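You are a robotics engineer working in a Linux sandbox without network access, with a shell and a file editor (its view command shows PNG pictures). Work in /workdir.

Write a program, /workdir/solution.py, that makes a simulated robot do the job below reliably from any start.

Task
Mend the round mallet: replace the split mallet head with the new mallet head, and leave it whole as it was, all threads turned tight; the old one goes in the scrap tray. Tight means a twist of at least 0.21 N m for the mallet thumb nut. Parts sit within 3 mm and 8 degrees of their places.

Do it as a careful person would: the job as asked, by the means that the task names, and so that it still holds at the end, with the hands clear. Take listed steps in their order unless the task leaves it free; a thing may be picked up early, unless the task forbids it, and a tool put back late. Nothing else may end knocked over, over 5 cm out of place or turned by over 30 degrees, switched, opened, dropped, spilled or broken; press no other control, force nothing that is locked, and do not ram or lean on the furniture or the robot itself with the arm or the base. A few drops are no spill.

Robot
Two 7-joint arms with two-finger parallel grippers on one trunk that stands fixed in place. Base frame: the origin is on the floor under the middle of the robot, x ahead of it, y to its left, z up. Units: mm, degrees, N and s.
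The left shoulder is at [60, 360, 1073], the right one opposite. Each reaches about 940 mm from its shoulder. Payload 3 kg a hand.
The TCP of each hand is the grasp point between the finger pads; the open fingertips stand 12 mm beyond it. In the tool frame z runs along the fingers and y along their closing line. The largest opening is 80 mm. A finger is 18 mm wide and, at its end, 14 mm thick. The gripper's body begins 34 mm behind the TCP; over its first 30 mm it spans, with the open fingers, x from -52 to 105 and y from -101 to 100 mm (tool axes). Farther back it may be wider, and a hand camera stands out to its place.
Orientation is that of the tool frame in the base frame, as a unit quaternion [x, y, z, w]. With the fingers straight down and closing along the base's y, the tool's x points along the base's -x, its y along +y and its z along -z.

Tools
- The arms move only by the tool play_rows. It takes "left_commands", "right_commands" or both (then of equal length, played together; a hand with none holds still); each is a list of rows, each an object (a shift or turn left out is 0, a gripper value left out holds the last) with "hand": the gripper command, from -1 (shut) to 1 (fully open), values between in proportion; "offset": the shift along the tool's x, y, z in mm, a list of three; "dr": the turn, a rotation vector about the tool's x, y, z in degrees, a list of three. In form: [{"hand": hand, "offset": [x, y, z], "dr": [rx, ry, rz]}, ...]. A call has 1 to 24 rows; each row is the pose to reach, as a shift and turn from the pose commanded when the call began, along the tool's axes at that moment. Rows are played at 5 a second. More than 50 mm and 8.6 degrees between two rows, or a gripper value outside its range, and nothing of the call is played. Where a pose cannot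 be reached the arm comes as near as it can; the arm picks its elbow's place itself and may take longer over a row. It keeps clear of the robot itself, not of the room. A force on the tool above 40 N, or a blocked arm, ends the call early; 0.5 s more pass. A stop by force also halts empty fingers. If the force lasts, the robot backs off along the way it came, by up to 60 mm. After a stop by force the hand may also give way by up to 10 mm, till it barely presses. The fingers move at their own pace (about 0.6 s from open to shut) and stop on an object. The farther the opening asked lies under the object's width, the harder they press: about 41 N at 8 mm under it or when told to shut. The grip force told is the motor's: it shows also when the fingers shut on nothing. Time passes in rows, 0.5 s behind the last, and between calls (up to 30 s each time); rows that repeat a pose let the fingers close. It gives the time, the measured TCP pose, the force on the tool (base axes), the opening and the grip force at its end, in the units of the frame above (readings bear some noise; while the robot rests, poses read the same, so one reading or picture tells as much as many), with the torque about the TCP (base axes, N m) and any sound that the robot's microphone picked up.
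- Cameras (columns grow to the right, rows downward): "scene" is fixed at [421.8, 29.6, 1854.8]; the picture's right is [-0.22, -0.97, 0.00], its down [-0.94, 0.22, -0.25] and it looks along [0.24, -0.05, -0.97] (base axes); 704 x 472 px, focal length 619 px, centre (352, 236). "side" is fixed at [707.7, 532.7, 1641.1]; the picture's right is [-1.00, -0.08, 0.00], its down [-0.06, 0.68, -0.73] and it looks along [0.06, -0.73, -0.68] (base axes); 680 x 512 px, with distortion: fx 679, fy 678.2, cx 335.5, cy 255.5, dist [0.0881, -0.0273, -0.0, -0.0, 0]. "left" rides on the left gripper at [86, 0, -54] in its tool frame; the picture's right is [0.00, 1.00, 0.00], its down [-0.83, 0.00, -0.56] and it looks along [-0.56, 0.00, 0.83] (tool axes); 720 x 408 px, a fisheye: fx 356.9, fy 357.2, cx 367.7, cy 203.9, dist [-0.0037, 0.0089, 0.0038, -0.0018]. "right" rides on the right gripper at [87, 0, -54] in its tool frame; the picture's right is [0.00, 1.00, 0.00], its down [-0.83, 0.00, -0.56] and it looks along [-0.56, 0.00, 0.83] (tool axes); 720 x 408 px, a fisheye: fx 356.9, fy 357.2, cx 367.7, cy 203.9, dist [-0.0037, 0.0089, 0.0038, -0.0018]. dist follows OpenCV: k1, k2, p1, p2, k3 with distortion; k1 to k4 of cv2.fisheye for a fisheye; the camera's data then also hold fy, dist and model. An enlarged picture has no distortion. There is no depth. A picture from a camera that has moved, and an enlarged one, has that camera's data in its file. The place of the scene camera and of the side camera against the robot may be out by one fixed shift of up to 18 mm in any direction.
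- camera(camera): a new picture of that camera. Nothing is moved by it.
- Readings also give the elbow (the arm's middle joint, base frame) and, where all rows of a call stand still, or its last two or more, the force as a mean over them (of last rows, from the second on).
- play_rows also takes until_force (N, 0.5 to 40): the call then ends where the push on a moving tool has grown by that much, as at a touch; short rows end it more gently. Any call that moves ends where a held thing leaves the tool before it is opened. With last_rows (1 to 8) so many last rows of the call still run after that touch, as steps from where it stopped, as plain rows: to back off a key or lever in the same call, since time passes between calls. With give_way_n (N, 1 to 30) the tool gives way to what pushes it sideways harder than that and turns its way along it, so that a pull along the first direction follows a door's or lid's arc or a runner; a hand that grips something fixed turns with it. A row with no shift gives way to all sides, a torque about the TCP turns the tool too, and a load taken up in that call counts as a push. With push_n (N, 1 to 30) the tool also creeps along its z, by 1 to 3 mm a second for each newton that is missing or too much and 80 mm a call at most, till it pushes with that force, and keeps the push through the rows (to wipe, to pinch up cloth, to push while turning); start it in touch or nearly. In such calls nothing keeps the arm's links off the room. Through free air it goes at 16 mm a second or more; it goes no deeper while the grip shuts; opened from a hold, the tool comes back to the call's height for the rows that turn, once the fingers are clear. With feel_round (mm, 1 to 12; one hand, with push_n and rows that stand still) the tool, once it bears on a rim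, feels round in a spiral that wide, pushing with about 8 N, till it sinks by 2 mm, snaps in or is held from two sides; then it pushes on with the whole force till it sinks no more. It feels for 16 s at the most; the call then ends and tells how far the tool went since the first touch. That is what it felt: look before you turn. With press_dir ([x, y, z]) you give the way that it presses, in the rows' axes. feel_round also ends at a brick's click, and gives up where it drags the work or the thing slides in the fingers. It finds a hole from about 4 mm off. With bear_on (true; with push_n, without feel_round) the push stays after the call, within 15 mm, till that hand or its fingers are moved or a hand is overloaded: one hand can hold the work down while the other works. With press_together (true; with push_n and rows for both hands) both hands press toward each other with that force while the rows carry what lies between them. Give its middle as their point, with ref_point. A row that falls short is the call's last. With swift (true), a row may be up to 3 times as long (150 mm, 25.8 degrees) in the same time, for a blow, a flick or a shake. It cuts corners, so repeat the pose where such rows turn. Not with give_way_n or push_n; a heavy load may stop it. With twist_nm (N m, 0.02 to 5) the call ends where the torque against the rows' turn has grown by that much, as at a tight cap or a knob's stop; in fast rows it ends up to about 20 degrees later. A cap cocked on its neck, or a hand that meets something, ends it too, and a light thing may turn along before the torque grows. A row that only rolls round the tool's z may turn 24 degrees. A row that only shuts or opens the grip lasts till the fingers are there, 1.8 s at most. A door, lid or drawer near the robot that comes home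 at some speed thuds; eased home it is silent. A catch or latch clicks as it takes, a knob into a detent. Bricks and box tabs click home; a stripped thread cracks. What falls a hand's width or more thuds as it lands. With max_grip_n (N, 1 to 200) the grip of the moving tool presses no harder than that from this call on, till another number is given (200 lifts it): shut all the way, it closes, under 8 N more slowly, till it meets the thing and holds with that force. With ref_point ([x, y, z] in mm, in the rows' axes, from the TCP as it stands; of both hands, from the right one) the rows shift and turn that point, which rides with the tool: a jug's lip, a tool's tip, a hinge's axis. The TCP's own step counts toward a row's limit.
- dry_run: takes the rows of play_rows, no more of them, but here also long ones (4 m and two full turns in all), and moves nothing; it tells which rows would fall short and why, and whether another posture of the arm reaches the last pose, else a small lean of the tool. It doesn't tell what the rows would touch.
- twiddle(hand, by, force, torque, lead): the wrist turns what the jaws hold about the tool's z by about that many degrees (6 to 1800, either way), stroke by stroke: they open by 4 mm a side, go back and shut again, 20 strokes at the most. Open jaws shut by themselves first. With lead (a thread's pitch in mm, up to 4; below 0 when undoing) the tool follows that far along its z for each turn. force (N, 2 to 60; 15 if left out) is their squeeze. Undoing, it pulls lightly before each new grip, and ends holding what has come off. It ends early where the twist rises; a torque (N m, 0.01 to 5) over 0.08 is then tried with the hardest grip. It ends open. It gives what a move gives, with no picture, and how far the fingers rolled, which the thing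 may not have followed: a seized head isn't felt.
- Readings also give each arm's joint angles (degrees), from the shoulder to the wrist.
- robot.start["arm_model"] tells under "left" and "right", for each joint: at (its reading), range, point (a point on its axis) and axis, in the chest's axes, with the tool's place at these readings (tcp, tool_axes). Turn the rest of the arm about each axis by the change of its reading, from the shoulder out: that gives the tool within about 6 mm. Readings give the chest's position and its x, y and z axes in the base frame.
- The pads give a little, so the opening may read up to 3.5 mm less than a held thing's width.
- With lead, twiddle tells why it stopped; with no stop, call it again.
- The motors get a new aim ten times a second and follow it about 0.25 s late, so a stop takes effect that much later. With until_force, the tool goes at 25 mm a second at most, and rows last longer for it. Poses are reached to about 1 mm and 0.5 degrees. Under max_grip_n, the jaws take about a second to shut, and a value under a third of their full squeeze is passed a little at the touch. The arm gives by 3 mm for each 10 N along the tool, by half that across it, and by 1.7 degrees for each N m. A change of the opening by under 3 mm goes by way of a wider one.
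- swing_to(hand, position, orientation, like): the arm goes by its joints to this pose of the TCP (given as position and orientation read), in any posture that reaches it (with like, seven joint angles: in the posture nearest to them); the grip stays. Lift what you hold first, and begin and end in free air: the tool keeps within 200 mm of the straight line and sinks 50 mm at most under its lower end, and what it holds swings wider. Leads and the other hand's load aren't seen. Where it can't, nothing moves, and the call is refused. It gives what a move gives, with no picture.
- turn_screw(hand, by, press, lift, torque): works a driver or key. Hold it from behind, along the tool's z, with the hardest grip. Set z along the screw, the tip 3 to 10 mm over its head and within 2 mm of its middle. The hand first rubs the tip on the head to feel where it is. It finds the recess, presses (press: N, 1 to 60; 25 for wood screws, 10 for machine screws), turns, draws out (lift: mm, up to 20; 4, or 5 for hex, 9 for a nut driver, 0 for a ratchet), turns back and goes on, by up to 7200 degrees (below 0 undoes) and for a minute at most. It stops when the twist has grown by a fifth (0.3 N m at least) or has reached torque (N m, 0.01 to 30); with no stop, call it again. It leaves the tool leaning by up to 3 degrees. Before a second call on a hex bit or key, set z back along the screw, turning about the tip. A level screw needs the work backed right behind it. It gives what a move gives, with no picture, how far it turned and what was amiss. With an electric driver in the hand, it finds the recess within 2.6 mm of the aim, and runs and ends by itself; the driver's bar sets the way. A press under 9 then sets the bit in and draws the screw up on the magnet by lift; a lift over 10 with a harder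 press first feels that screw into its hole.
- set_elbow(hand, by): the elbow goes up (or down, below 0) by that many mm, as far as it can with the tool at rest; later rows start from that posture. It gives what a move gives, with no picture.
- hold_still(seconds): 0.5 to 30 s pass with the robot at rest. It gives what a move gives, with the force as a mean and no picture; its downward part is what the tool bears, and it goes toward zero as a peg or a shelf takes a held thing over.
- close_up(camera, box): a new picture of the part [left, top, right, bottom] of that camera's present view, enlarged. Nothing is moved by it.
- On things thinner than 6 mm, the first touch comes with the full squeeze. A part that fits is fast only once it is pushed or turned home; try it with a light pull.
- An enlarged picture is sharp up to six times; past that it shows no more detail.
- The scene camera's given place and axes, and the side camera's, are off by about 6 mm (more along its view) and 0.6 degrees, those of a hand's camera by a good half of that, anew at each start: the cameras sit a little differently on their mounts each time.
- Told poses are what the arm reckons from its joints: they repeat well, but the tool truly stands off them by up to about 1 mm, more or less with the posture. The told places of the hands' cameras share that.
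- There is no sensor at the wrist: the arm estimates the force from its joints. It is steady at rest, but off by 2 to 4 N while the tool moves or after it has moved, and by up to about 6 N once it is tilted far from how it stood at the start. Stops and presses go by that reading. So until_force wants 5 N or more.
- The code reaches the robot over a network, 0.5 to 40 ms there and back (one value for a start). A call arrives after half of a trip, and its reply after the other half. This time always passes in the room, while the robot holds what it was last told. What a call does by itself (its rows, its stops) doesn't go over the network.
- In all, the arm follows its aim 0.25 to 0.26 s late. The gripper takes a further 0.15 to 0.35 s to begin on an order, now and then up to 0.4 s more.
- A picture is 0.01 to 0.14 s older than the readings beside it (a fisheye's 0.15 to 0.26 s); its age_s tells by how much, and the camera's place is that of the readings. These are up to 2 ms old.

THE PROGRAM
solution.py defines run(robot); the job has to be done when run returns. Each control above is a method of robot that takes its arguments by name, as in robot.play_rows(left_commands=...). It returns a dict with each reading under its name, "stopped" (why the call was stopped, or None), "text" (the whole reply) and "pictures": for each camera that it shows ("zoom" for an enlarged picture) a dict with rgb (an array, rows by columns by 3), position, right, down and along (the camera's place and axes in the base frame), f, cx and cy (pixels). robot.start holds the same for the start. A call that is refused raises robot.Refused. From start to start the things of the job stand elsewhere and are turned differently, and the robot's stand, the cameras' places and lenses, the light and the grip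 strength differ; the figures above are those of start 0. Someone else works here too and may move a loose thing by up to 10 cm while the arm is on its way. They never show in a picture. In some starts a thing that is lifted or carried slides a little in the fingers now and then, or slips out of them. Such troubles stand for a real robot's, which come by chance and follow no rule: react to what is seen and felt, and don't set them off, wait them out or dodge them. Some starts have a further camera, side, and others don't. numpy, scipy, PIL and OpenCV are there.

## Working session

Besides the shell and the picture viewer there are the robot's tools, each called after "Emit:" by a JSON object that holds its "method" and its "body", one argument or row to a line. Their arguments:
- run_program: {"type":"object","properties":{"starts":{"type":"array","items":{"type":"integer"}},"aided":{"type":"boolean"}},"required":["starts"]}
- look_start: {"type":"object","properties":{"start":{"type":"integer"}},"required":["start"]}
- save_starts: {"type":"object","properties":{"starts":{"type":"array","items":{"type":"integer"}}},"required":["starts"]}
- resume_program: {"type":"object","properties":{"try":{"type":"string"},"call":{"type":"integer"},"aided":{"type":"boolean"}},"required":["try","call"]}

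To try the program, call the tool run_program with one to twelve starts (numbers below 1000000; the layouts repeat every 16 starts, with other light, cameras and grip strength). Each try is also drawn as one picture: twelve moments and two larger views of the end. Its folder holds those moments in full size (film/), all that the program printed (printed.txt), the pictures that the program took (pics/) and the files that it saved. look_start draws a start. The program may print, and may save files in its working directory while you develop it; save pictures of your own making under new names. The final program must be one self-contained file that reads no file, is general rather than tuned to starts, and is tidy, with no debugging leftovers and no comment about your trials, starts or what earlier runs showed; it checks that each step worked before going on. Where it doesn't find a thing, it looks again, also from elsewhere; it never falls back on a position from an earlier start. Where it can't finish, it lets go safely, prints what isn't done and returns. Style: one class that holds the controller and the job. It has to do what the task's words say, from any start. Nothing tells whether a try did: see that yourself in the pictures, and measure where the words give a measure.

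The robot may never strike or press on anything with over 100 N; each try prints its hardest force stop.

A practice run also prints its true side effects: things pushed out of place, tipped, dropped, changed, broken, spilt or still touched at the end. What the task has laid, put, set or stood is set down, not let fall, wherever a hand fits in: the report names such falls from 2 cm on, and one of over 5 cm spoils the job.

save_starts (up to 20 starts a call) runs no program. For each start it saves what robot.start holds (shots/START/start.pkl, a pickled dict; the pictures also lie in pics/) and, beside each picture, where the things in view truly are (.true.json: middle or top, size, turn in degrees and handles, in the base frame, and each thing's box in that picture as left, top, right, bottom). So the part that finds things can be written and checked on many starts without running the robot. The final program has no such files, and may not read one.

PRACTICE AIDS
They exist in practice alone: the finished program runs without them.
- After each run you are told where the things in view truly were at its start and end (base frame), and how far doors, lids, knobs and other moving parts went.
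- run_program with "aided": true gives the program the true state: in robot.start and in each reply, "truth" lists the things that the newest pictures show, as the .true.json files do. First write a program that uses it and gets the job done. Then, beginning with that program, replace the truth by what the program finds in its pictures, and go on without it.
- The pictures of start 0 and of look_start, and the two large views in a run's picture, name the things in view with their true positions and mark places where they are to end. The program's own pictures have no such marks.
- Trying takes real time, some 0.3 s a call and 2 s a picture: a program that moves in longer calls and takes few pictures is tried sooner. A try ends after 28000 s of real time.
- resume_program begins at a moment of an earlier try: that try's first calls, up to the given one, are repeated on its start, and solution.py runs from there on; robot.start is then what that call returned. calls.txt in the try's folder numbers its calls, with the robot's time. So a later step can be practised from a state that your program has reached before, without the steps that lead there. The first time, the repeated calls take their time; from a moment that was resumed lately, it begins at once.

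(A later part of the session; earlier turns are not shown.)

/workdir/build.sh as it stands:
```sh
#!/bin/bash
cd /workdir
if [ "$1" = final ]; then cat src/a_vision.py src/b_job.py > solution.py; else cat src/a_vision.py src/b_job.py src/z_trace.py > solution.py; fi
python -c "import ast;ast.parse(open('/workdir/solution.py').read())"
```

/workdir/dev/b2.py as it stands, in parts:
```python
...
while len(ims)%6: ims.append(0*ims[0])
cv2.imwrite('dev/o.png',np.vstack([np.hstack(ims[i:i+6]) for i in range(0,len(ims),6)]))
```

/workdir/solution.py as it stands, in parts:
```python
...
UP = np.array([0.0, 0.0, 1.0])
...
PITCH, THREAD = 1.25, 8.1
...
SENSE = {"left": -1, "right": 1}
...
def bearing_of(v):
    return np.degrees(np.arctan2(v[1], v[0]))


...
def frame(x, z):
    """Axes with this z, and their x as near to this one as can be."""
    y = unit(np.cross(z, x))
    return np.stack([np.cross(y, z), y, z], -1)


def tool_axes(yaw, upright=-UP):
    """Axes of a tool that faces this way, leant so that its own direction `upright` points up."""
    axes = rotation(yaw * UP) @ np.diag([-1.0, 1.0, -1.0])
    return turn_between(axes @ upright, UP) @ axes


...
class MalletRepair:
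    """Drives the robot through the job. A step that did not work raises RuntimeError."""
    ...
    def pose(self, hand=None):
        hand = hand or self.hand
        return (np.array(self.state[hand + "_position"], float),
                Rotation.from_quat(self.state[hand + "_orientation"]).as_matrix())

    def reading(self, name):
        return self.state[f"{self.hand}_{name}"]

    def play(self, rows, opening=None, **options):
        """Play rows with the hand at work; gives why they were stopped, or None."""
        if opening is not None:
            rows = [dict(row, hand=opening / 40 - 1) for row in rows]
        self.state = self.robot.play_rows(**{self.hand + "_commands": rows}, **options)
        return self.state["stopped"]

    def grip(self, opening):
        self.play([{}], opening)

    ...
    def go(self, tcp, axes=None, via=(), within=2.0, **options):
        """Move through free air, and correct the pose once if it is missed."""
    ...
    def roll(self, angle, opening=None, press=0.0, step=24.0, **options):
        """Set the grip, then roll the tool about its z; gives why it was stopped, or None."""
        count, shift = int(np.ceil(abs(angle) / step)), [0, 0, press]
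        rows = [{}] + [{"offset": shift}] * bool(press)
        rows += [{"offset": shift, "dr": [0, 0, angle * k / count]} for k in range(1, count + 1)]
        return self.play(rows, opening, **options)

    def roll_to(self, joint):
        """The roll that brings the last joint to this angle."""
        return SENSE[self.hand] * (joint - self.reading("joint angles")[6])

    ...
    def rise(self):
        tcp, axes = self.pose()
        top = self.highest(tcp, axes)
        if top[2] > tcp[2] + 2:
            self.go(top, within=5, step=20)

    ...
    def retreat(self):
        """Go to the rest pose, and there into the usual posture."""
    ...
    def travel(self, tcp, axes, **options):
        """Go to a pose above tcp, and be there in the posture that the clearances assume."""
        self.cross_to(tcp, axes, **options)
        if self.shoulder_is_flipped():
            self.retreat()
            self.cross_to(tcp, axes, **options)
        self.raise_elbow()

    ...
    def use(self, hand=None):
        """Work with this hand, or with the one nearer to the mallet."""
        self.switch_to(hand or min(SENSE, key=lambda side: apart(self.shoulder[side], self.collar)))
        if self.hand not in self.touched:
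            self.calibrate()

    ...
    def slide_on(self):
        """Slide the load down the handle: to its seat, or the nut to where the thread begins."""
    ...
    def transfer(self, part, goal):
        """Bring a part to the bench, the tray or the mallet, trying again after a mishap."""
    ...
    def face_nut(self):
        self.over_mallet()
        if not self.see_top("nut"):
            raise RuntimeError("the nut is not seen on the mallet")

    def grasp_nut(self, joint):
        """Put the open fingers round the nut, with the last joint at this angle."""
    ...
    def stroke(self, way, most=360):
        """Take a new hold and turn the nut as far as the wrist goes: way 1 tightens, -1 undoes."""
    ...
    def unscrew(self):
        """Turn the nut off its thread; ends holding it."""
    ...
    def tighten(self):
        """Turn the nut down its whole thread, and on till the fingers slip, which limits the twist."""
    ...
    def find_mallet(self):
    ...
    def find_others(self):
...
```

Emit:
{"method": "run_program", "body": {
  "starts": [103,107,109,104],
  "aided": true
}}

```text
start 103: the program ran to its end; ended at 681 s after 402 calls; force stops 0; side effects: none; picture: runs/024_start103/film.png
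truly, at the start (base frame, mm): new mallet head middle [681.0, -131.0, 886.0], turned 133.0 degrees; brass hoop middle [565.0, -30.0, 1031.0], turned -90.0 degrees; crown washer middle [565.0, -30.0, 1044.0], turned -90.0 degrees; mallet thumb nut middle [565.0, -30.0, 1057.0], turned -90.0 degrees; split mallet head middle [565.0, -30.0, 1002.0], turned -90.0 degrees; mallet scrap top [789.0, 105.0, 854.0], turned 13.0 degrees; mallet handle middle [565.0, -30.0, 961.0], turned -90.0 degrees
truly, at the end (base frame, mm): new mallet head middle [565.0, -29.0, 1002.0], turned 140.0 degrees; brass hoop middle [564.0, -29.0, 1031.0], turned -95.0 degrees; crown washer middle [565.0, -29.0, 1044.0], turned -86.0 degrees; mallet thumb nut middle [565.0, -30.0, 1057.0], turned 175.0 degrees; split mallet head middle [795.0, 101.0, 890.0], turned -40.0 degrees; mallet scrap top [789.0, 105.0, 854.0], turned 13.0 degrees
BEGIN [('undone', -130.0), (8, 8.6, -19.0), (21, 17.2, -11.0), (200, 31.8, -3.0)]
Trying again: stopped in row 12 (left hand): the held thing left the tool; the commanded pose is now the measured one.
Trying again: stopped in row 14 (left hand): the held thing left the tool; the commanded pose is now the measured one.
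Trying again: stopped in row 12 (left hand): the held thing left the tool; the commanded pose is now the measured one.
END [('undone', -114.0), (8, 7.0, -57.0), (21, 19.4, -29.0), (200, 31.9, -7.0)]
Done: the mallet has its new head and a tight nut, and the split head is in the tray.

start 107: the program ran to its end; ended at 577 s after 330 calls; force stops 0; side effects: none; picture: runs/024_start107/film.png
truly, at the start (base frame, mm): new mallet head middle [738.0, 135.0, 886.0], turned 121.0 degrees; brass hoop middle [615.0, 20.0, 1031.0], turned -90.0 degrees; crown washer middle [615.0, 20.0, 1044.0], turned -90.0 degrees; mallet thumb nut middle [615.0, 20.0, 1057.0], turned -90.0 degrees; split mallet head middle [615.0, 20.0, 1002.0], turned -90.0 degrees; mallet scrap top [763.0, -26.0, 854.0], turned 84.0 degrees; mallet handle middle [615.0, 20.0, 961.0], turned -90.0 degrees
truly, at the end (base frame, mm): new mallet head middle [615.0, 20.0, 1002.0], turned 90.0 degrees; brass hoop middle [615.0, 19.0, 1031.0], turned -157.0 degrees; crown washer middle [615.0, 19.0, 1044.0], turned -93.0 degrees; mallet thumb nut middle [615.0, 20.0, 1057.0], turned 41.0 degrees; split mallet head middle [765.0, -27.0, 890.0], turned -98.0 degrees; mallet scrap top [763.0, -26.0, 854.0], turned 84.0 degrees
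BEGIN [('undone', -130.0), (8, 6.0, -21.0), (21, 20.8, -11.0), (200, 35.3, 72.0)]
Trying again: the hoop is not where it was.
END [('undone', -119.0), (8, 5.8, -66.0), (21, 19.7, -29.0), (200, 35.0, -7.0)]
Done: the mallet has its new head and a tight nut, and the split head is in the tray.

start 109: the program ran to its end; ended at 599 s after 334 calls; force stops 0; side effects: none; picture: runs/024_start109/film.png
truly, at the start (base frame, mm): new mallet head middle [761.0, -72.0, 886.0], turned 163.0 degrees; brass hoop middle [615.0, -80.0, 1031.0], turned -90.0 degrees; crown washer middle [615.0, -80.0, 1044.0], turned -90.0 degrees; mallet thumb nut middle [615.0, -80.0, 1057.0], turned -90.0 degrees; split mallet head middle [615.0, -80.0, 1002.0], turned -90.0 degrees; mallet scrap top [830.0, -203.0, 854.0], turned -90.0 degrees; mallet handle middle [615.0, -80.0, 961.0], turned -90.0 degrees
truly, at the end (base frame, mm): new mallet head middle [615.0, -80.0, 1002.0], turned 149.0 degrees; brass hoop middle [616.0, -81.0, 1031.0], turned -92.0 degrees; crown washer middle [616.0, -80.0, 1044.0], turned -95.0 degrees; mallet thumb nut middle [615.0, -80.0, 1057.0], turned 106.0 degrees; split mallet head middle [832.0, -205.0, 890.0], turned -120.0 degrees; mallet scrap top [830.0, -203.0, 854.0], turned -90.0 degrees
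BEGIN [('undone', -125.0), (8, 6.3, -22.0), (21, 20.0, -14.0), (200, 44.8, -3.0)]
Trying again: stopped in row 12 (left hand): the held thing left the tool; the commanded pose is now the measured one.
END [('undone', -130.0), (8, 7.5, -69.0), (21, 19.6, -47.0), (200, 45.4, -6.0)]
Done: the mallet has its new head and a tight nut, and the split head is in the tray.

start 104: the program ran to its end; ended at 592 s after 337 calls; force stops 0; side effects: none; picture: runs/024_start104/film.png
truly, at the start (base frame, mm): new mallet head middle [686.0, 48.0, 886.0], turned -82.0 degrees; brass hoop middle [615.0, -80.0, 1031.0], turned -90.0 degrees; crown washer middle [615.0, -80.0, 1044.0], turned -90.0 degrees; mallet thumb nut middle [615.0, -80.0, 1057.0], turned -90.0 degrees; split mallet head middle [615.0, -80.0, 1002.0], turned -90.0 degrees; mallet scrap top [826.0, -81.0, 854.0], turned 20.0 degrees; mallet handle middle [615.0, -80.0, 961.0], turned -90.0 degrees
truly, at the end (base frame, mm): new mallet head middle [614.0, -80.0, 1002.0], turned -82.0 degrees; brass hoop middle [615.0, -79.0, 1031.0], turned -91.0 degrees; crown washer middle [615.0, -79.0, 1044.0], turned -93.0 degrees; mallet thumb nut middle [615.0, -80.0, 1057.0], turned -115.0 degrees; split mallet head middle [833.0, -86.0, 890.0], turned -126.0 degrees; mallet scrap top [826.0, -81.0, 854.0], turned 20.0 degrees
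BEGIN [('undone', -124.0), (8, 6.0, -23.0), (21, 19.5, -13.0), (200, 35.2, -3.0)]
Trying again: the nut is not where it was.
END [('undone', -106.0), (8, 8.6, -60.0), (21, 18.9, -36.0), (200, 34.8, -8.0)]
Done: the mallet has its new head and a tight nut, and the split head is in the tray.
```

```bash
cd /workdir; grep -n "heard" runs/024_*/trace.txt | cut -c1-60,150-260 | head; n=$(grep -n "> unscrew" runs/024_start107/trace.txt | head -1 | cut -d: -f1); sed -n "$((n-32)),$((n+2))p" runs/024_start107/trace.txt | grep -v fit# | cut -c1-230
cat > src/y_tw2.py <<'EOF'

# ---- development: follow the nut's true turn
_tot = {"last": None, "sum": 0.0}
def _yaw(self, expect=0.0):
    self.robot.close_up(camera=self.hand, box=[220, 130, 515, 408])
    T = {x["name"].split()[-1]: x for x in self.robot.truth}
    y = T["nut"]["yaw"] - T.get("handle", {"yaw": -90})["yaw"]
    if _tot["last"] is not None: _tot["sum"] += (_tot["last"] - y - expect + 180) % 360 - 180 + expect
    _tot["last"] = y
    return "%d(z%d,h%s,w%s)" % (_tot["sum"], T["nut"]["foot_top_z"][0], T.get("handle", {}).get("yaw"), T.get("washer", {}).get("yaw"))
_out = []
_sk = MalletRepair.stroke
def _sk2(self, way, **k):
    _sk(self, way, **k); _out.append(_yaw(self, way * 140))
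MalletRepair.stroke = _sk2
def _measure(self, tag):
    print(tag, "strokes", *_out); _out.clear()
    self.face_nut(); self.grasp_nut(-40); out = [_yaw(self)]; self.roll(-130, opening=0); out += ["undone", _yaw(self, -60)]
    for g in (8, 14, 21, 28, 200, 200):
        self.grasp_nut(-40 - 90 * SENSE[self.hand]); self.play([{}], 0, max_grip_n=g); self.play([{}]); self.roll(180 if g == 8 else 120, step=12)
        out += [g, _yaw(self, 60)]
    print(tag, *out); self.grip(48); self.rise()
def _mend(self):
    self.find_mallet(); self.find_others(); self.use()
    _measure(self, "BEGIN")
    self.face_nut(); self.grasp_nut(-40); self.roll(-60, opening=0); self.grip(48); self.rise()
    self.unscrew(); print("off", *_out); _out.clear()
    self.slide_on(); _tot.update(last=None, sum=0); _yaw(self); self.tighten(); _measure(self, "BACK ON")
    self.transfer("nut", "bench"); self.transfer("washer", "bench"); print("off", *_out); _out.clear()
    self.transfer("nut", "mallet"); self.face_nut(); _tot.update(last=None, sum=0); _yaw(self); self.raised = THREAD
    for _ in range(10): self.stroke(1)
    self.grip(48); self.rise(); _measure(self, "NO WASHER")
MalletRepair.mend = _mend
EOF
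./build.sh; cat src/y_tw2.py >> solution.py
```

```text
runs/024_start103/trace.txt:320: 260.9      play l 14  [ 575 ['heard: thud', 'stopped in row 14 (left hand): the held thing left the tool; the commanded pose is now the me
runs/024_start109/trace.txt:344: 368.3      play l 14  [ 750] ['heard: thud', 'stopped in row 12 (left hand): the held thing left the tool; the commanded pose is now the m
  47.4   > look_at scene new head [740.  135.  850.4]
  47.4    pic#15 call 29 scene zoom [(newhea,[738,135],850),(brahoo,[615,20],1024),(crowas,[615,20],1038),(malnut,[615,20],1050),(splhea,[615,20],966)]
  47.4   < look_at (0.62,([737.4 134.  850.4],[0. 0. 1.]))
  47.4   > look_at scene new head [687.5 272.5 850.4]
  47.4    pic#16 call 30 scene zoom [(newhea,[738,135],850),(brahoo,[615,20],1024),(crowas,[615,20],1038),(malnut,[615,20],1050),(splhea,[615,20],966)]
  47.4   < look_at (0.23,None)
  47.4  STATE 30
  47.4  > transfer nut bench
  52.5     set_elbow [14 18 20 90 -6 74  4]
  53.7   > see_top nut
  53.7    pic#17 call 33 left zoom [(newhea,[738,135],850),(brahoo,[615,20],1024),(crowas,[615,20],1038),(malnut,[615,20],1050),(splhea,[615,20],966),(malhan,[615,20],858)]
  53.7   < see_top True
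  53.7      raised 0.06 collar [615.   19.7 966.4]
  56.5   > feel_to [ 615.    19.7 1064.4] yaw-76/lean0.0
  58.3     play l 6 {'until_force': 7} [ 614.8   20.2 1064.4] F [1.1 0.2 0.6] Tz 0.13 w 40.0 g 0.0 q [ 10  20  24  95  -9  68 -39] 
  64.6    play l 1 {'max_grip_n': 8} [ 615.6   19.9 1064.4] F [-0.1 -0.3  0.4] Tz 0.03 w 29.8 g 5.9 q [20 19 13 95 -4 67 51] 
  74.2    play l 1 {'max_grip_n': 21} [ 614.2   19.  1064.3] F [-0.1  0.5 -0.5] Tz -0.05 w 29.0 g 20.4 q [21 19 12 95 -4 67 45] 
  82.2    play l 1 {'max_grip_n': 200} [ 614.2   19.2 1064.5] F [-0.7  0.   0.8] Tz 0.07 w 29.0 g 34.8 q [22 18 11 95 -4 67 47] 
  86.8    play l 1  [ 614.5   19.  1064.2] F [-1.2 -0.1 -0.4] Tz -0.08 w 48.0 g 0.0 q [ 10  20  25  95  -9  67 -70] 
  91.0   > see_top nut
  91.0    pic#18 call 61 left zoom [(newhea,[738,135],850),(brahoo,[615,20],1024),(crowas,[615,20],1038),(malnut,[615,20],1050),(splhea,[615,20],966),(malhan,[615,20],858)]
  91.0   < see_top True
  91.0      raised 0.01 collar [615.2  19.8 966.4]
  93.7   > feel_to [ 615.2   19.8 1064.3] yaw-75/lean0.0
  95.6     play l 7 {'until_force': 7} [ 615.    19.9 1063.6] F [-0.3  0.   0.6] Tz 0.08 w 40.0 g 0.1 q [ 13  20  21  95  -8  67 -39] 
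  98.4    play l 1  [ 615.4   20.  1064.1] F [-0.4 -0.8  1. ] Tz -0.05 w 48.0 g 0.0 q [19 19 14 95 -5 67 19] 
  99.8   > unscrew
 101.1    > see_top nut
 101.1     pic#19 call 69 left zoom [(newhea,[738,135],850),(brahoo,[614,20],1024),(crowas,[615,20],1038),(malnut,[615,20],1050),(splhea,[615,20],966),(malhan,[615,20],858)]
```

Emit:
{"method": "run_program", "body": {
  "starts": [107,111],
  "aided": true
}}

```text
start 107: the program ran to its end; ended at 662 s after 416 calls; force stops 0; side effects: none; picture: runs/025_start107/film.png
truly, at the start (base frame, mm): new mallet head middle [738.0, 135.0, 886.0], turned 121.0 degrees; brass hoop middle [615.0, 20.0, 1031.0], turned -90.0 degrees; crown washer middle [615.0, 20.0, 1044.0], turned -90.0 degrees; mallet thumb nut middle [615.0, 20.0, 1057.0], turned -90.0 degrees; split mallet head middle [615.0, 20.0, 1002.0], turned -90.0 degrees; mallet scrap top [763.0, -26.0, 854.0], turned 84.0 degrees; mallet handle middle [615.0, 20.0, 961.0], turned -90.0 degrees
truly, at the end (base frame, mm): new mallet head middle [738.0, 135.0, 886.0], turned 121.0 degrees; brass hoop middle [616.0, 20.0, 1031.0], turned -88.0 degrees; crown washer middle [824.0, 341.0, 856.0], turned -62.0 degrees; mallet thumb nut middle [615.0, 20.0, 1057.0], turned 11.0 degrees; split mallet head middle [616.0, 20.0, 1002.0], turned -87.0 degrees; mallet scrap top [763.0, -26.0, 854.0], turned 84.0 degrees; mallet handle middle [615.0, 20.0, 961.0], turned -92.0 degrees; scrap tray middle [763.0, -26.0, 865.0], turned 84.0 degrees; leaflet middle [969.0, -1.0, 965.0], turned -83.0 degrees
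BEGIN strokes
BEGIN 0(z1050,h-90.0,w-90.0) undone -128(z1050,h-88.0,w-88.0) 8 -25(z1050,h-92.0,w-92.0) 14 -17(z1050,h-92.0,w-92.0) 21 -14(z1050,h-92.0,w-92.0) 28 -8(z1050,h-92.0,w-92.0) 200 -5(z1050,h-92.0,w-92.0) 200 -5(z1050,h-92.0,w-92.0)
off 17(z1051,h-88.0,w-89.0) -264(z1052,h-88.0,w-88.0) -544(z1053,h-88.0,w-88.0) -825(z1054,h-88.0,w-88.0) -1106(z1055,h-88.0,w-88.0) -1386(z1056,h-88.0,w-89.0) -1667(z1057,h-88.0,w-88.0) -1948(z1057,h-88.0,w-88.0) -2229(z1057,h-89.0,w-89.0)
BACK ON strokes 285(z1056,h-90.0,w-90.0) 564(z1055,h-91.0,w-91.0) 844(z1054,h-91.0,w-91.0) 1123(z1053,h-92.0,w-92.0) 1403(z1053,h-92.0,w-92.0) 1683(z1052,h-92.0,w-92.0) 1964(z1051,h-92.0,w-92.0) 2233(z1050,h-92.0,w-92.0) 2239(z1050,h-92.0,w-93.0)
BACK ON 2239(z1050,h-91.0,w-92.0) undone 2135(z1050,h-88.0,w-89.0) 8 2166(z1050,h-92.0,w-93.0) 14 2188(z1050,h-92.0,w-93.0) 21 2201(z1050,h-92.0,w-94.0) 28 2214(z1050,h-92.0,w-94.0) 200 2225(z1050,h-92.0,w-95.0) 200 2226(z1050,h-92.0,w-95.0)
off 1951(z1051,h-88.0,w-91.0) 1670(z1052,h-88.0,w-91.0) 1390(z1053,h-88.0,w-91.0) 1109(z1054,h-88.0,w-91.0) 829(z1055,h-88.0,w-91.0) 549(z1055,h-88.0,w-91.0) 268(z1056,h-88.0,w-91.0) -12(z1057,h-88.0,w-91.0) -293(z1057,h-88.0,w-91.0)
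NO WASHER strokes 285(z1056,h-91.0,w-62.0) 564(z1055,h-92.0,w-62.0) 845(z1054,h-92.0,w-62.0) 1125(z1053,h-92.0,w-62.0) 1405(z1053,h-92.0,w-62.0) 1684(z1051,h-92.0,w-62.0) 1965(z1051,h-92.0,w-62.0) 2162(z1050,h-92.0,w-62.0) 2162(z1050,h-92.0,w-62.0) 2162(z1050,h-92.0,w-62.0)
NO WASHER 2161(z1050,h-92.0,w-62.0) undone 2040(z1050,h-88.0,w-62.0) 8 2145(z1050,h-92.0,w-62.0) 14 2155(z1050,h-92.0,w-62.0) 21 2162(z1050,h-92.0,w-62.0) 28 2162(z1050,h-92.0,w-62.0) 200 2162(z1050,h-92.0,w-62.0) 200 2162(z1050,h-92.0,w-62.0)

start 111: the program ran to its end; ended at 659 s after 413 calls; force stops 0; side effects: none; picture: runs/025_start111/film.png
truly, at the start (base frame, mm): new mallet head middle [586.0, 76.0, 886.0], turned 51.0 degrees; brass hoop middle [565.0, -30.0, 1031.0], turned -90.0 degrees; crown washer middle [565.0, -30.0, 1044.0], turned -90.0 degrees; mallet thumb nut middle [565.0, -30.0, 1057.0], turned -90.0 degrees; split mallet head middle [565.0, -30.0, 1002.0], turned -90.0 degrees; mallet scrap top [746.0, -21.0, 854.0], turned 78.0 degrees; mallet handle middle [565.0, -30.0, 961.0], turned -90.0 degrees; large carving blank middle [980.0, 170.0, 1470.0], turned 111.0 degrees
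truly, at the end (base frame, mm): new mallet head middle [586.0, 76.0, 886.0], turned 51.0 degrees; brass hoop middle [566.0, -30.0, 1031.0], turned -84.0 degrees; crown washer middle [575.0, -185.0, 856.0], turned -121.0 degrees; mallet thumb nut middle [565.0, -30.0, 1057.0], turned -52.0 degrees; split mallet head middle [565.0, -30.0, 1002.0], turned -83.0 degrees; mallet scrap top [746.0, -21.0, 854.0], turned 78.0 degrees; mallet handle middle [565.0, -30.0, 961.0], turned -92.0 degrees; scrap tray middle [746.0, -21.0, 865.0], turned 78.0 degrees; leaflet middle [944.0, -22.0, 965.0], turned -85.0 degrees
BEGIN strokes
BEGIN 0(z1050,h-90.0,w-90.0) undone -128(z1050,h-88.0,w-88.0) 8 -21(z1050,h-92.0,w-92.0) 14 -21(z1050,h-92.0,w-92.0) 21 -16(z1050,h-92.0,w-92.0) 28 -13(z1050,h-92.0,w-92.0) 200 78(z1050,h-92.0,w-93.0) 200 79(z1050,h-92.0,w-93.0)
off -186(z1050,h-88.0,w-89.0) -460(z1051,h-88.0,w-89.0) -735(z1052,h-89.0,w-89.0) -1009(z1053,h-88.0,w-89.0) -1285(z1054,h-88.0,w-89.0) -1560(z1055,h-88.0,w-89.0) -1836(z1056,h-88.0,w-89.0) -2113(z1057,h-88.0,w-89.0) -2389(z1057,h-88.0,w-89.0)
BACK ON strokes 284(z1056,h-90.0,w-91.0) 568(z1055,h-91.0,w-92.0) 853(z1054,h-91.0,w-92.0) 1136(z1053,h-92.0,w-93.0) 1421(z1052,h-92.0,w-92.0) 1705(z1051,h-92.0,w-92.0) 1989(z1050,h-92.0,w-92.0) 2236(z1050,h-92.0,w-93.0) 2237(z1050,h-92.0,w-93.0)
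BACK ON 2237(z1050,h-92.0,w-93.0) undone 2127(z1050,h-88.0,w-89.0) 8 2169(z1050,h-92.0,w-93.0) 14 2181(z1050,h-92.0,w-93.0) 21 2198(z1050,h-92.0,w-94.0) 28 2205(z1050,h-92.0,w-94.0) 200 2232(z1050,h-92.0,w-95.0) 200 2233(z1050,h-92.0,w-96.0)
off 1954(z1051,h-88.0,w-91.0) 1668(z1052,h-89.0,w-92.0) 1383(z1053,h-88.0,w-91.0) 1099(z1054,h-88.0,w-92.0) 813(z1054,h-89.0,w-92.0) 529(z1056,h-88.0,w-92.0) 244(z1056,h-88.0,w-92.0) -42(z1057,h-88.0,w-92.0) -327(z1057,h-88.0,w-92.0)
NO WASHER strokes 284(z1056,h-91.0,w-121.0) 568(z1055,h-91.0,w-121.0) 853(z1054,h-91.0,w-121.0) 1136(z1053,h-92.0,w-121.0) 1422(z1052,h-92.0,w-121.0) 1708(z1051,h-91.0,w-121.0) 1992(z1050,h-91.0,w-121.0) 2162(z1050,h-92.0,w-121.0) 2162(z1050,h-92.0,w-121.0) 2162(z1050,h-92.0,w-121.0)
NO WASHER 2162(z1050,h-92.0,w-121.0) undone 2035(z1050,h-88.0,w-121.0) 8 2148(z1050,h-92.0,w-121.0) 14 2152(z1050,h-91.0,w-121.0) 21 2162(z1050,h-92.0,w-121.0) 28 2162(z1050,h-92.0,w-121.0) 200 2162(z1050,h-92.0,w-121.0) 200 2162(z1050,h-92.0,w-121.0)
```

```bash
cd /workdir; grep -c heard runs/025_*/trace.txt; n=$(grep -n "> tighten" runs/020_start111/trace.txt | head -1 | cut -d: -f1); sed -n "$((n-3)),$((n+12))p" runs/020_start111/trace.txt | grep -v fit# | cut -c1-200; awk '$1>=216 && $1<=226' runs/020_start111/calls.txt
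```

```text
runs/025_start107/trace.txt:0
runs/025_start111/trace.txt:0
 374.2    < see_top True
 374.2       raised 7.02 collar [565.1 -30.7 966.3]
 374.2  > tighten
 377.1   > see_top nut
 377.1    pic#49 call 206 right zoom [(newhea,[565,-29],966),(brahoo,[565,-29],1024),(crowas,[565,-31],1038),(malnut,[565,-30],1057),(splhea,[750,-23],854),(malhan,[565,-30],858)]
 377.1   < see_top True
 377.1      raised 7.23 collar [565.2 -30.3 966.3]
 381.6   > feel_to [ 565.2  -30.3 1071.4] yaw-135/lean0.0
 383.3     play r 6 {'until_force': 7} [ 565.3  -29.8 1070.9] F [-0.9 -0.2 -0.1] Tz 0.17 w 39.8 g 0.0 q [ -14   15   51  106  -12   65 -183] 
 387.0    play r 14 {'twist_nm': 0.25} [ 564.9  -30.3 1070. ] F [-0.8  0.3 -0.2] Tz 0.02 w 28.9 g 40.9 q [ 13  10  21 106  -4  64  94] 
 394.9    play r 14 {'twist_nm': 0.25} [ 565.1  -30.9 1069.9] F [ 0.   2.2 -0.1] Tz 0.17 w 28.6 g 41.5 q [ 14  10  21 107  -4  64  95] 
 403.4    play r 14 {'twist_nm': 0.25} [ 565.2  -30.4 1068.9] F [ 0.2 -0.1 -1.4] Tz -0.05 w 28.9 g 40.2 q [ 13  10  21 106  -4  64  94] 
 412.0    play r 14 {'twist_nm': 0.25} [ 565.1  -30.4 1066.7] F [-0.7  0.7 -0.3] Tz -0.04 w 29.2 g 41.1 q [ 14  10  20 107  -4  64  95] 
216 403.4 s play_rows
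217 406.9 s play_rows
218 407.9 s play_rows
219 412.0 s play_rows
220 415.6 s play_rows
221 416.5 s play_rows
222 420.6 s play_rows
223 423.9 s play_rows
224 424.8 s play_rows
225 429.3 s play_rows
226 432.8 s play_rows
```

```bash
cd /workdir; cat > dev/x9.py <<'EOF'
import numpy as np
MODE = 0
def run(robot):
    h = 'right'; S = {'last': None, 'sum': 0}
    def look(expect=0):
        t = robot.close_up(camera=h, box=[220, 130, 515, 408]).get('truth')
        T = {x['name'].split()[-1]: x for x in t}
        y = T['nut']['yaw'] - T['handle']['yaw']
        if S['last'] is not None: S['sum'] += (S['last'] - y - expect + 180) % 360 - 180 + expect
        S['last'] = y
        return '%d(z%d,hand z%.1f)' % (S['sum'], T['nut']['foot_top_z'][0], S['r']['right_position'][2])
    def roll(a, hand=None, step=20, dz=0, **k):
        n = int(np.ceil(abs(a) / step)) or 1
        r = S['r'] = robot.play_rows(right_commands=[dict(dr=[0, 0, a * i / n], offset=[0, 0, dz * i / n], **({} if hand is None else {'hand': hand})) for i in range(1, n + 1)], **k)
        if 'heard' in r['text']: print('HEARD', [x for x in r['text'].split('\n') if 'heard' in x])
        return r
    def to(j, **k): return roll(j - S['r']['right_joint angles'][6], **k)
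    def ladder(gs):
        out = []
        for g in gs:
            roll(0, 0.0); to(-100); roll(0, -1, max_grip_n=g); roll(0); roll(100, step=8); out += [g, look(50)]
        print('ladder', *out)
    roll(0); print('start', look(), S['last'])
    if MODE == 0:
        for k in range(9):
            roll(0, 0.0); to(-140, dz=max(0, min(0.7, S['r']['right_position'][2] - 1064.3))); roll(0, -1, max_grip_n=8); roll(0); roll(180, step=10); print('8 N', look(90))
        ladder((12, 16, 21, 25, 30, 200, 200))
    else:
        roll(0, 0.0); to(-40)
        for k in range(12):
            r = S['r'] = robot.twiddle(hand=h, by=150, lead=1.25, torque=0.25, force=15)
            print('twiddle', look(75), [x[:200] for x in r['text'].split('\n') if not x.startswith(('left', 'right', 'chest', 'time_s', 'stops so', 'hardest'))])
        ladder((8, 16, 21, 25, 30, 200, 200))
    roll(0, 0.2)
EOF
cp dev/x9.py solution.py
```

```text
(no output)
```

Emit:
{"method": "resume_program", "body": {
  "try": "020_start111",
  "call": 219,
  "aided": true
}}

```text
start 111: the program ran to its end; ended at 566 s after 99 calls; force stops 0; side effects: none; picture: runs/026_start111/film.png
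truly, at the start (base frame, mm): new mallet head middle [586.0, 76.0, 886.0], turned 51.0 degrees; brass hoop middle [565.0, -30.0, 1031.0], turned -90.0 degrees; crown washer middle [565.0, -30.0, 1044.0], turned -90.0 degrees; mallet thumb nut middle [565.0, -30.0, 1057.0], turned -90.0 degrees; split mallet head middle [565.0, -30.0, 1002.0], turned -90.0 degrees; mallet scrap top [746.0, -21.0, 854.0], turned 78.0 degrees; mallet handle middle [565.0, -30.0, 961.0], turned -90.0 degrees; large carving blank middle [980.0, 170.0, 1470.0], turned 111.0 degrees
truly, at the end (base frame, mm): new mallet head middle [565.0, -29.0, 1002.0], turned 52.0 degrees; brass hoop middle [565.0, -29.0, 1031.0], turned -97.0 degrees; crown washer middle [565.0, -29.0, 1044.0], turned -110.0 degrees; mallet thumb nut middle [565.0, -30.0, 1057.0], turned -20.0 degrees; split mallet head middle [750.0, -23.0, 890.0], turned -35.0 degrees; mallet scrap top [746.0, -21.0, 854.0], turned 78.0 degrees; mallet handle middle [565.0, -30.0, 961.0], turned -92.0 degrees; scrap tray middle [746.0, -21.0, 865.0], turned 78.0 degrees; leaflet middle [944.0, -22.0, 965.0], turned -85.0 degrees
start 0(z1053,hand z1067.1) 95.0
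8 N 179(z1053,hand z1065.8)
8 N 357(z1052,hand z1064.9)
8 N 536(z1052,hand z1064.6)
8 N 716(z1051,hand z1064.2)
8 N 895(z1050,hand z1064.0)
8 N 1041(z1050,hand z1064.1)
8 N 1045(z1050,hand z1064.4)
8 N 1046(z1050,hand z1064.5)
8 N 1053(z1050,hand z1063.9)
ladder 12 1054(z1050,hand z1063.9) 16 1058(z1050,hand z1063.8) 21 1066(z1050,hand z1063.8) 25 1074(z1050,hand z1064.0) 30 1077(z1050,hand z1064.1) 200 1102(z1050,hand z1064.0) 200 1103(z1050,hand z1063.9)
```

```bash
cd /workdir; cat > src/y_tw3.py <<'EOF'

# ---- development: nut depth against its turn, seen level by the other hand
_tot = {"last": None, "sum": 0.0, "n": 0}
def _yaw(self, expect=0.0):
    self.robot.close_up(camera=self.hand, box=[220, 130, 515, 408])
    T = {x["name"].split()[-1]: x for x in self.robot.truth}
    y = T["nut"]["yaw"] - T.get("handle", {"yaw": -90})["yaw"]
    if _tot["last"] is not None: _tot["sum"] += (_tot["last"] - y - expect + 180) % 360 - 180 + expect
    _tot["last"] = y
    return int(_tot["sum"])
def _observer(self, there):
    self.hand = "left"; v = np.array([0, -1.0, 0]); s, c = np.sin(np.radians(34)), np.cos(np.radians(34))
    axes = frame(-(s * v + c * UP), c * v - s * UP); tcp = self.collar + 97 * UP - 255 * v - axes @ [86, 0, -54]
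    over = tcp + [0, 90, 90]
    if there:
        self.travel(over, tool_axes(-90), within=10); self.go(over, within=10); self.go(over, axes, within=10); self.go(tcp, axes, within=5, opening=80)
    else:
        self.go(over, axes, within=10); self.go(over, tool_axes(-90), within=10); self.retreat()
    self.hand = "right"
def _snap(self, tag, expect=0):
    self.grip(56); a = _yaw(self, expect)
    self.roll(-((90 - bearing_of(-self.pose()[1][:, 0]) + 90) % 180 - 90) if -80 < self.reading("joint angles")[6] < 0 else self.roll_to(-55))
    self.roll(-((90 - bearing_of(-self.pose()[1][:, 0]) + 90) % 180 - 90))
    pic = self.robot.close_up(camera="left", box=[328, 169, 408, 249])["pictures"]["zoom"]; _tot["n"] += 1
    cv2.imwrite("d%02d_%s_%d.png" % (_tot["n"], tag, a), pic["rgb"][:, :, ::-1]); print(tag, a, end="; ")
_sk = MalletRepair.stroke
def _sk2(self, way, **k):
    _sk(self, way, **k); _yaw(self, way * 140)
MalletRepair.stroke = _sk2
def _ladder(self, tag, gs=(8, 14, 21, 28, 200)):
    for g in gs:
        self.grasp_nut(-130); self.play([{}], 0, max_grip_n=g); self.play([{}]); self.roll(180 if g == 8 else 110, step=12)
        _snap(self, tag + str(g), 60)
    print()
def _measure(self, tag, gs=(8, 14, 21, 28, 200)):
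    self.face_nut(); self.grasp_nut(-40); _snap(self, tag)
    self.grasp_nut(40); self.roll(-130, opening=0); _snap(self, tag + "undone", -60)
    _ladder(self, tag, gs); self.play([{}], 48, max_grip_n=200); self.rise()
def _mend(self):
    self.find_mallet(); self.find_others(); self.use("right"); _observer(self, True)
    _measure(self, "BEGIN", (8, 21, 28))
    self.face_nut()
    for _ in range(5): self.stroke(-1)
    for _ in range(4): self.stroke(1)
    self.stroke(1, most=190); _snap(self, "FAR"); _ladder(self, "FAR", (8, 21, 28)); self.play([{}], 48, max_grip_n=200); self.rise()
    self.unscrew(); self.slide_on(); _tot.update(last=None, sum=-2160); _yaw(self); self.tighten(); _measure(self, "BACK")
    _observer(self, False)
    self.transfer("nut", "bench"); self.transfer("washer", "bench")
    self.transfer("nut", "mallet"); self.face_nut(); _tot.update(last=None, sum=-2160); _yaw(self); self.raised = THREAD
    for _ in range(8): self.stroke(1)
    self.grip(48); self.rise(); _observer(self, True); _measure(self, "NOWASHER", (8, 200))
MalletRepair.mend = _mend
EOF
./build.sh; cat src/y_tw3.py >> solution.py
```

```text
(no output)
```

Emit:
{"method": "run_program", "body": {
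  "starts": [111,108],
  "aided": true
}}

```text
start 111: the program ran to its end; ended at 783 s after 510 calls; force stops 0; side effects: none; picture: runs/027_start111/film.png
truly, at the start (base frame, mm): new mallet head middle [586.0, 76.0, 886.0], turned 51.0 degrees; brass hoop middle [565.0, -30.0, 1031.0], turned -90.0 degrees; crown washer middle [565.0, -30.0, 1044.0], turned -90.0 degrees; mallet thumb nut middle [565.0, -30.0, 1057.0], turned -90.0 degrees; split mallet head middle [565.0, -30.0, 1002.0], turned -90.0 degrees; mallet scrap top [746.0, -21.0, 854.0], turned 78.0 degrees; mallet handle middle [565.0, -30.0, 961.0], turned -90.0 degrees; large carving blank middle [980.0, 170.0, 1470.0], turned 111.0 degrees
truly, at the end (base frame, mm): new mallet head middle [586.0, 76.0, 886.0], turned 51.0 degrees; brass hoop middle [565.0, -30.0, 1031.0], turned -92.0 degrees; crown washer middle [575.0, -185.0, 856.0], turned -120.0 degrees; mallet thumb nut middle [565.0, -30.0, 1057.0], turned 127.0 degrees; split mallet head middle [565.0, -30.0, 1002.0], turned -93.0 degrees; mallet scrap top [746.0, -21.0, 854.0], turned 78.0 degrees; mallet handle middle [565.0, -30.0, 961.0], turned -92.0 degrees; scrap tray middle [746.0, -21.0, 865.0], turned 78.0 degrees; leaflet middle [944.0, -22.0, 965.0], turned -85.0 degrees
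BEGIN 0; BEGINundone -124; BEGIN8 -24; BEGIN21 -15; BEGIN28 -14; 
FAR -107; FAR8 -22; FAR21 -15; FAR28 -13; 
BACK 89; BACKundone -17; BACK8 7; BACK14 22; BACK21 37; BACK28 44; BACK200 69; 
NOWASHER 1; NOWASHERundone -121; NOWASHER8 -14; NOWASHER200 1;

start 108: the program ran to its end; ended at 956 s after 600 calls; force stops 0; side effects: none; picture: runs/027_start108/film.png
truly, at the start (base frame, mm): new mallet head middle [795.0, 133.0, 886.0], turned 76.0 degrees; brass hoop middle [565.0, -30.0, 1031.0], turned -90.0 degrees; crown washer middle [565.0, -30.0, 1044.0], turned -90.0 degrees; mallet thumb nut middle [565.0, -30.0, 1057.0], turned -90.0 degrees; split mallet head middle [565.0, -30.0, 1002.0], turned -90.0 degrees; mallet scrap top [753.0, -43.0, 854.0], turned -152.0 degrees; mallet handle middle [565.0, -30.0, 961.0], turned -90.0 degrees; broad carving blank middle [980.0, 310.0, 1460.0], turned 104.0 degrees; large carving blank middle [980.0, 170.0, 1470.0], turned 111.0 degrees
truly, at the end (base frame, mm): new mallet head middle [795.0, 133.0, 886.0], turned 76.0 degrees; brass hoop middle [565.0, -30.0, 1031.0], turned -96.0 degrees; crown washer middle [600.0, 115.0, 856.0], turned -109.0 degrees; mallet thumb nut middle [565.0, -30.0, 1057.0], turned 70.0 degrees; split mallet head middle [565.0, -30.0, 1002.0], turned -95.0 degrees; mallet scrap top [753.0, -43.0, 854.0], turned -152.0 degrees; mallet handle middle [565.0, -30.0, 961.0], turned -92.0 degrees; scrap tray middle [753.0, -43.0, 865.0], turned -152.0 degrees
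BEGIN 0; BEGINundone -128; BEGIN8 -22; BEGIN21 -14; BEGIN28 -12; 
FAR -104; FAR8 -21; FAR21 34; FAR28 42; 
BACK 86; BACKundone -23; BACK8 12; BACK14 27; BACK21 42; BACK28 52; BACK200 90; 
Trying again: stopped in row 12 (right hand): the held thing left the tool; the commanded pose is now the measured one.
Trying again: stopped in row 8 (right hand): the held thing left the tool; the commanded pose is now the measured one.
NOWASHER 1; NOWASHERundone -126; NOWASHER8 -14; NOWASHER200 1;
```

```bash
cd /workdir; ls runs/027_start111/d*.png runs/027_start108/d*.png | xargs -n1 basename | tr '\n' ' '; python - <<'EOF'
import cv2,glob,numpy as np
fs=sorted(glob.glob('runs/027_start108/d*.png')); ims=[cv2.imread(f) for f in fs]; print(ims[0].shape)
sel=[0,1,6,7,9,15]
o=[]
for i in sel:
    im=cv2.resize(ims[i],(480,480)); cv2.putText(im,fs[i].split('/')[-1],(5,20),0,0.6,(0,0,255),2); o.append(im)
cv2.imwrite('dev/o.png',np.vstack([np.hstack(o[:3]),np.hstack(o[3:])]))
EOF
```

```text
d01_BEGIN_0.png d02_BEGINundone_-128.png d03_BEGIN8_-22.png d04_BEGIN21_-14.png d05_BEGIN28_-12.png d06_FAR_-104.png d07_FAR8_-21.png d08_FAR21_34.png d09_FAR28_42.png d10_BACK_86.png d11_BACKundone_-23.png d12_BACK8_12.png d13_BACK14_27.png d14_BACK21_42.png d15_BACK28_52.png d16_BACK200_90.png d17_NOWASHER_1.png d18_NOWASHERundone_-126.png d19_NOWASHER8_-14.png d20_NOWASHER200_1.png d01_BEGIN_0.png d02_BEGINundone_-124.png d03_BEGIN8_-24.png d04_BEGIN21_-15.png d05_BEGIN28_-14.png d06_FAR_-107.png d07_FAR8_-22.png d08_FAR21_-15.png d09_FAR28_-13.png d10_BACK_89.png d11_BACKundone_-17.png d12_BACK8_7.png d13_BACK14_22.png d14_BACK21_37.png d15_BACK28_44.png d16_BACK200_69.png d17_NOWASHER_1.png d18_NOWASHERundone_-121.png d19_NOWASHER8_-14.png d20_NOWASHER200_1.png (720, 720, 3)
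```

View /workdir/dev/o.png

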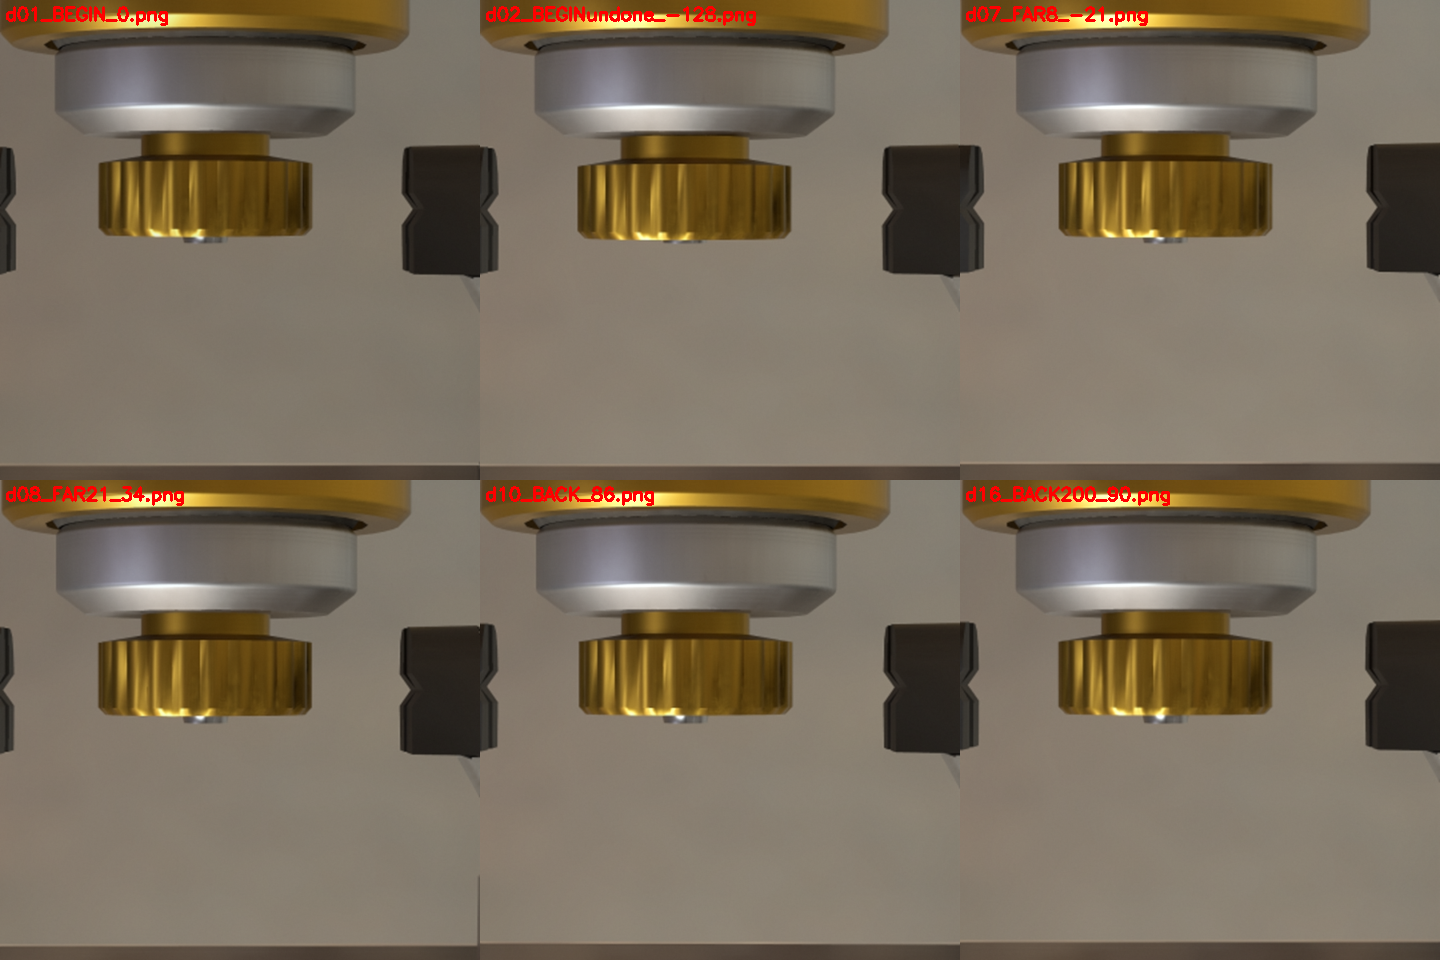

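```bash
cd /workdir; cat > dev/dz.py <<'EOF'
import cv2,glob,numpy as np,sys
def edge(im,xs,y0,y1):
    out=[]
    for x in xs:
        col=im[y0:y1,x].astype(float); bg=col[-4:].mean(0); d=np.linalg.norm(col-bg,axis=1)
        k=np.nonzero(d>14)[0]
        if not len(k): continue
        k=k[-1]; top=d[max(k-3,0):k+1].max(); j=np.nonzero(d>top/2)[0][-1]
        out.append(y0+j+(d[j]-top/2)/(d[j]-d[j+1]))
    return np.median(out)
for d in sys.argv[1:]:
    print(d)
    for f in sorted(glob.glob(d+'/d*.png')):
        im=cv2.imread(f); g=im.astype(float); brass=(g[...,2]-g[...,0])>45
        rows=np.nonzero(brass[150:].sum(1)>200)[0]+150; yb=rows.max(); xs=np.nonzero(brass[yb-30])[0]; xs=xs[(xs>60)&(xs<600)]; xc=(xs.min()+xs.max())//2; w=xs.max()-xs.min()
        s=w/30.1
        nut=(edge(im,range(xc-120,xc-45),yb-12,yb+30)+edge(im,range(xc+45,xc+120),yb-12,yb+30))/2
        tip=edge(im,range(xc-20,xc+21),yb-12,yb+30); a=int(f[:-4].split('_')[-1])
        print('  %-26s scale %.1f proud %.3f  minus helix %.3f'%(f.split('/')[-1],s,(tip-nut)/10.7,(tip-nut)/10.7-a*1.25/360))
EOF
python dev/dz.py runs/027_start108 runs/027_start111
```

```text
runs/027_start108
  d01_BEGIN_0.png            scale 9.7 proud 0.954  minus helix 0.954
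  d02_BEGINundone_-128.png   scale 10.2 proud 0.507  minus helix 0.951
  d03_BEGIN8_-22.png         scale 10.6 proud 0.861  minus helix 0.937
  d04_BEGIN21_-14.png        scale 10.1 proud 0.874  minus helix 0.923
  d05_BEGIN28_-12.png        scale 10.5 proud 0.874  minus helix 0.916
  d06_FAR_-104.png           scale 10.5 proud 0.612  minus helix 0.973
  d07_FAR8_-21.png           scale 10.5 proud 0.864  minus helix 0.937
  d08_FAR21_34.png           scale 10.1 proud 1.050  minus helix 0.932
  d09_FAR28_42.png           scale 9.9 proud 1.062  minus helix 0.916
  d10_BACK_86.png            scale 10.5 proud 1.137  minus helix 0.839
  d11_BACKundone_-23.png     scale 10.5 proud 0.851  minus helix 0.931
  d12_BACK8_12.png           scale 10.4 proud 0.969  minus helix 0.927
  d13_BACK14_27.png          scale 10.3 proud 1.031  minus helix 0.938
  d14_BACK21_42.png          scale 10.5 proud 1.029  minus helix 0.883
  d15_BACK28_52.png          scale 10.5 proud 1.057  minus helix 0.876
  d16_BACK200_90.png         scale 10.5 proud 1.203  minus helix 0.890
  d17_NOWASHER_1.png         scale 10.5 proud 0.974  minus helix 0.971
  d18_NOWASHERundone_-126.png scale 10.6 proud 0.510  minus helix 0.948
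  d19_NOWASHER8_-14.png      scale 10.5 proud 0.924  minus helix 0.972
  d20_NOWASHER200_1.png      scale 10.2 proud 0.955  minus helix 0.951
runs/027_start111Traceback (most recent call last):
  File "/workdir/dev/dz.py", line 15, in <module>
    rows=np.nonzero(brass[150:].sum(1)>200)[0]+150; yb=rows.max(); xs=np.nonzero(brass[yb-30])[0]; xs=xs[(xs>60)&(xs<600)]; xc=(xs.min()+xs.max())//2; w=xs.max()-xs.min()
                                                                                                                                ~~~~~~^^
    return umr_minimum(a, axis, None, out, keepdims, initial, where)
ValueError: zero-size array to reduction operation minimum which has no identity
```

```bash
cd /workdir; for d in runs/024_* runs/025_* runs/027_*; do echo -n "$d: "; grep -h "< is_tight\|twist_nm" $d/trace.txt | sed 's/.*stopped in row \([0-9]*\).*/@\1/; s/.*< is_tight //; s/.*play.*/-/' | tr '\n' ' '; echo; done; ./build.sh; grep -n "Trying\|!!" runs/027_start108/trace.txt | cut -c1-200
```

```text
runs/024_start103: @4 True @5 True 
runs/024_start104: @6 True @6 True 
runs/024_start107: @5 True @7 True 
runs/024_start109: @5 True @7 True 
runs/025_start107: @4 True @4 True 
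runs/025_start111: @3 True @6 True 
runs/027_start108: @4 True @4 True 
runs/027_start111: @3 True @4 True 
258: 605.0    !! set_down RuntimeError('stopped in row 12 (right hand): the held thing left the tool; the commanded pose is now the measured one')
371: 653.7     !! carry RuntimeError('stopped in row 8 (right hand): the held thing left the tool; the commanded pose is now the measured one')
372: 653.7    !! set_down RuntimeError('stopped in row 8 (right hand): the held thing left the tool; the commanded pose is now the measured one')
```

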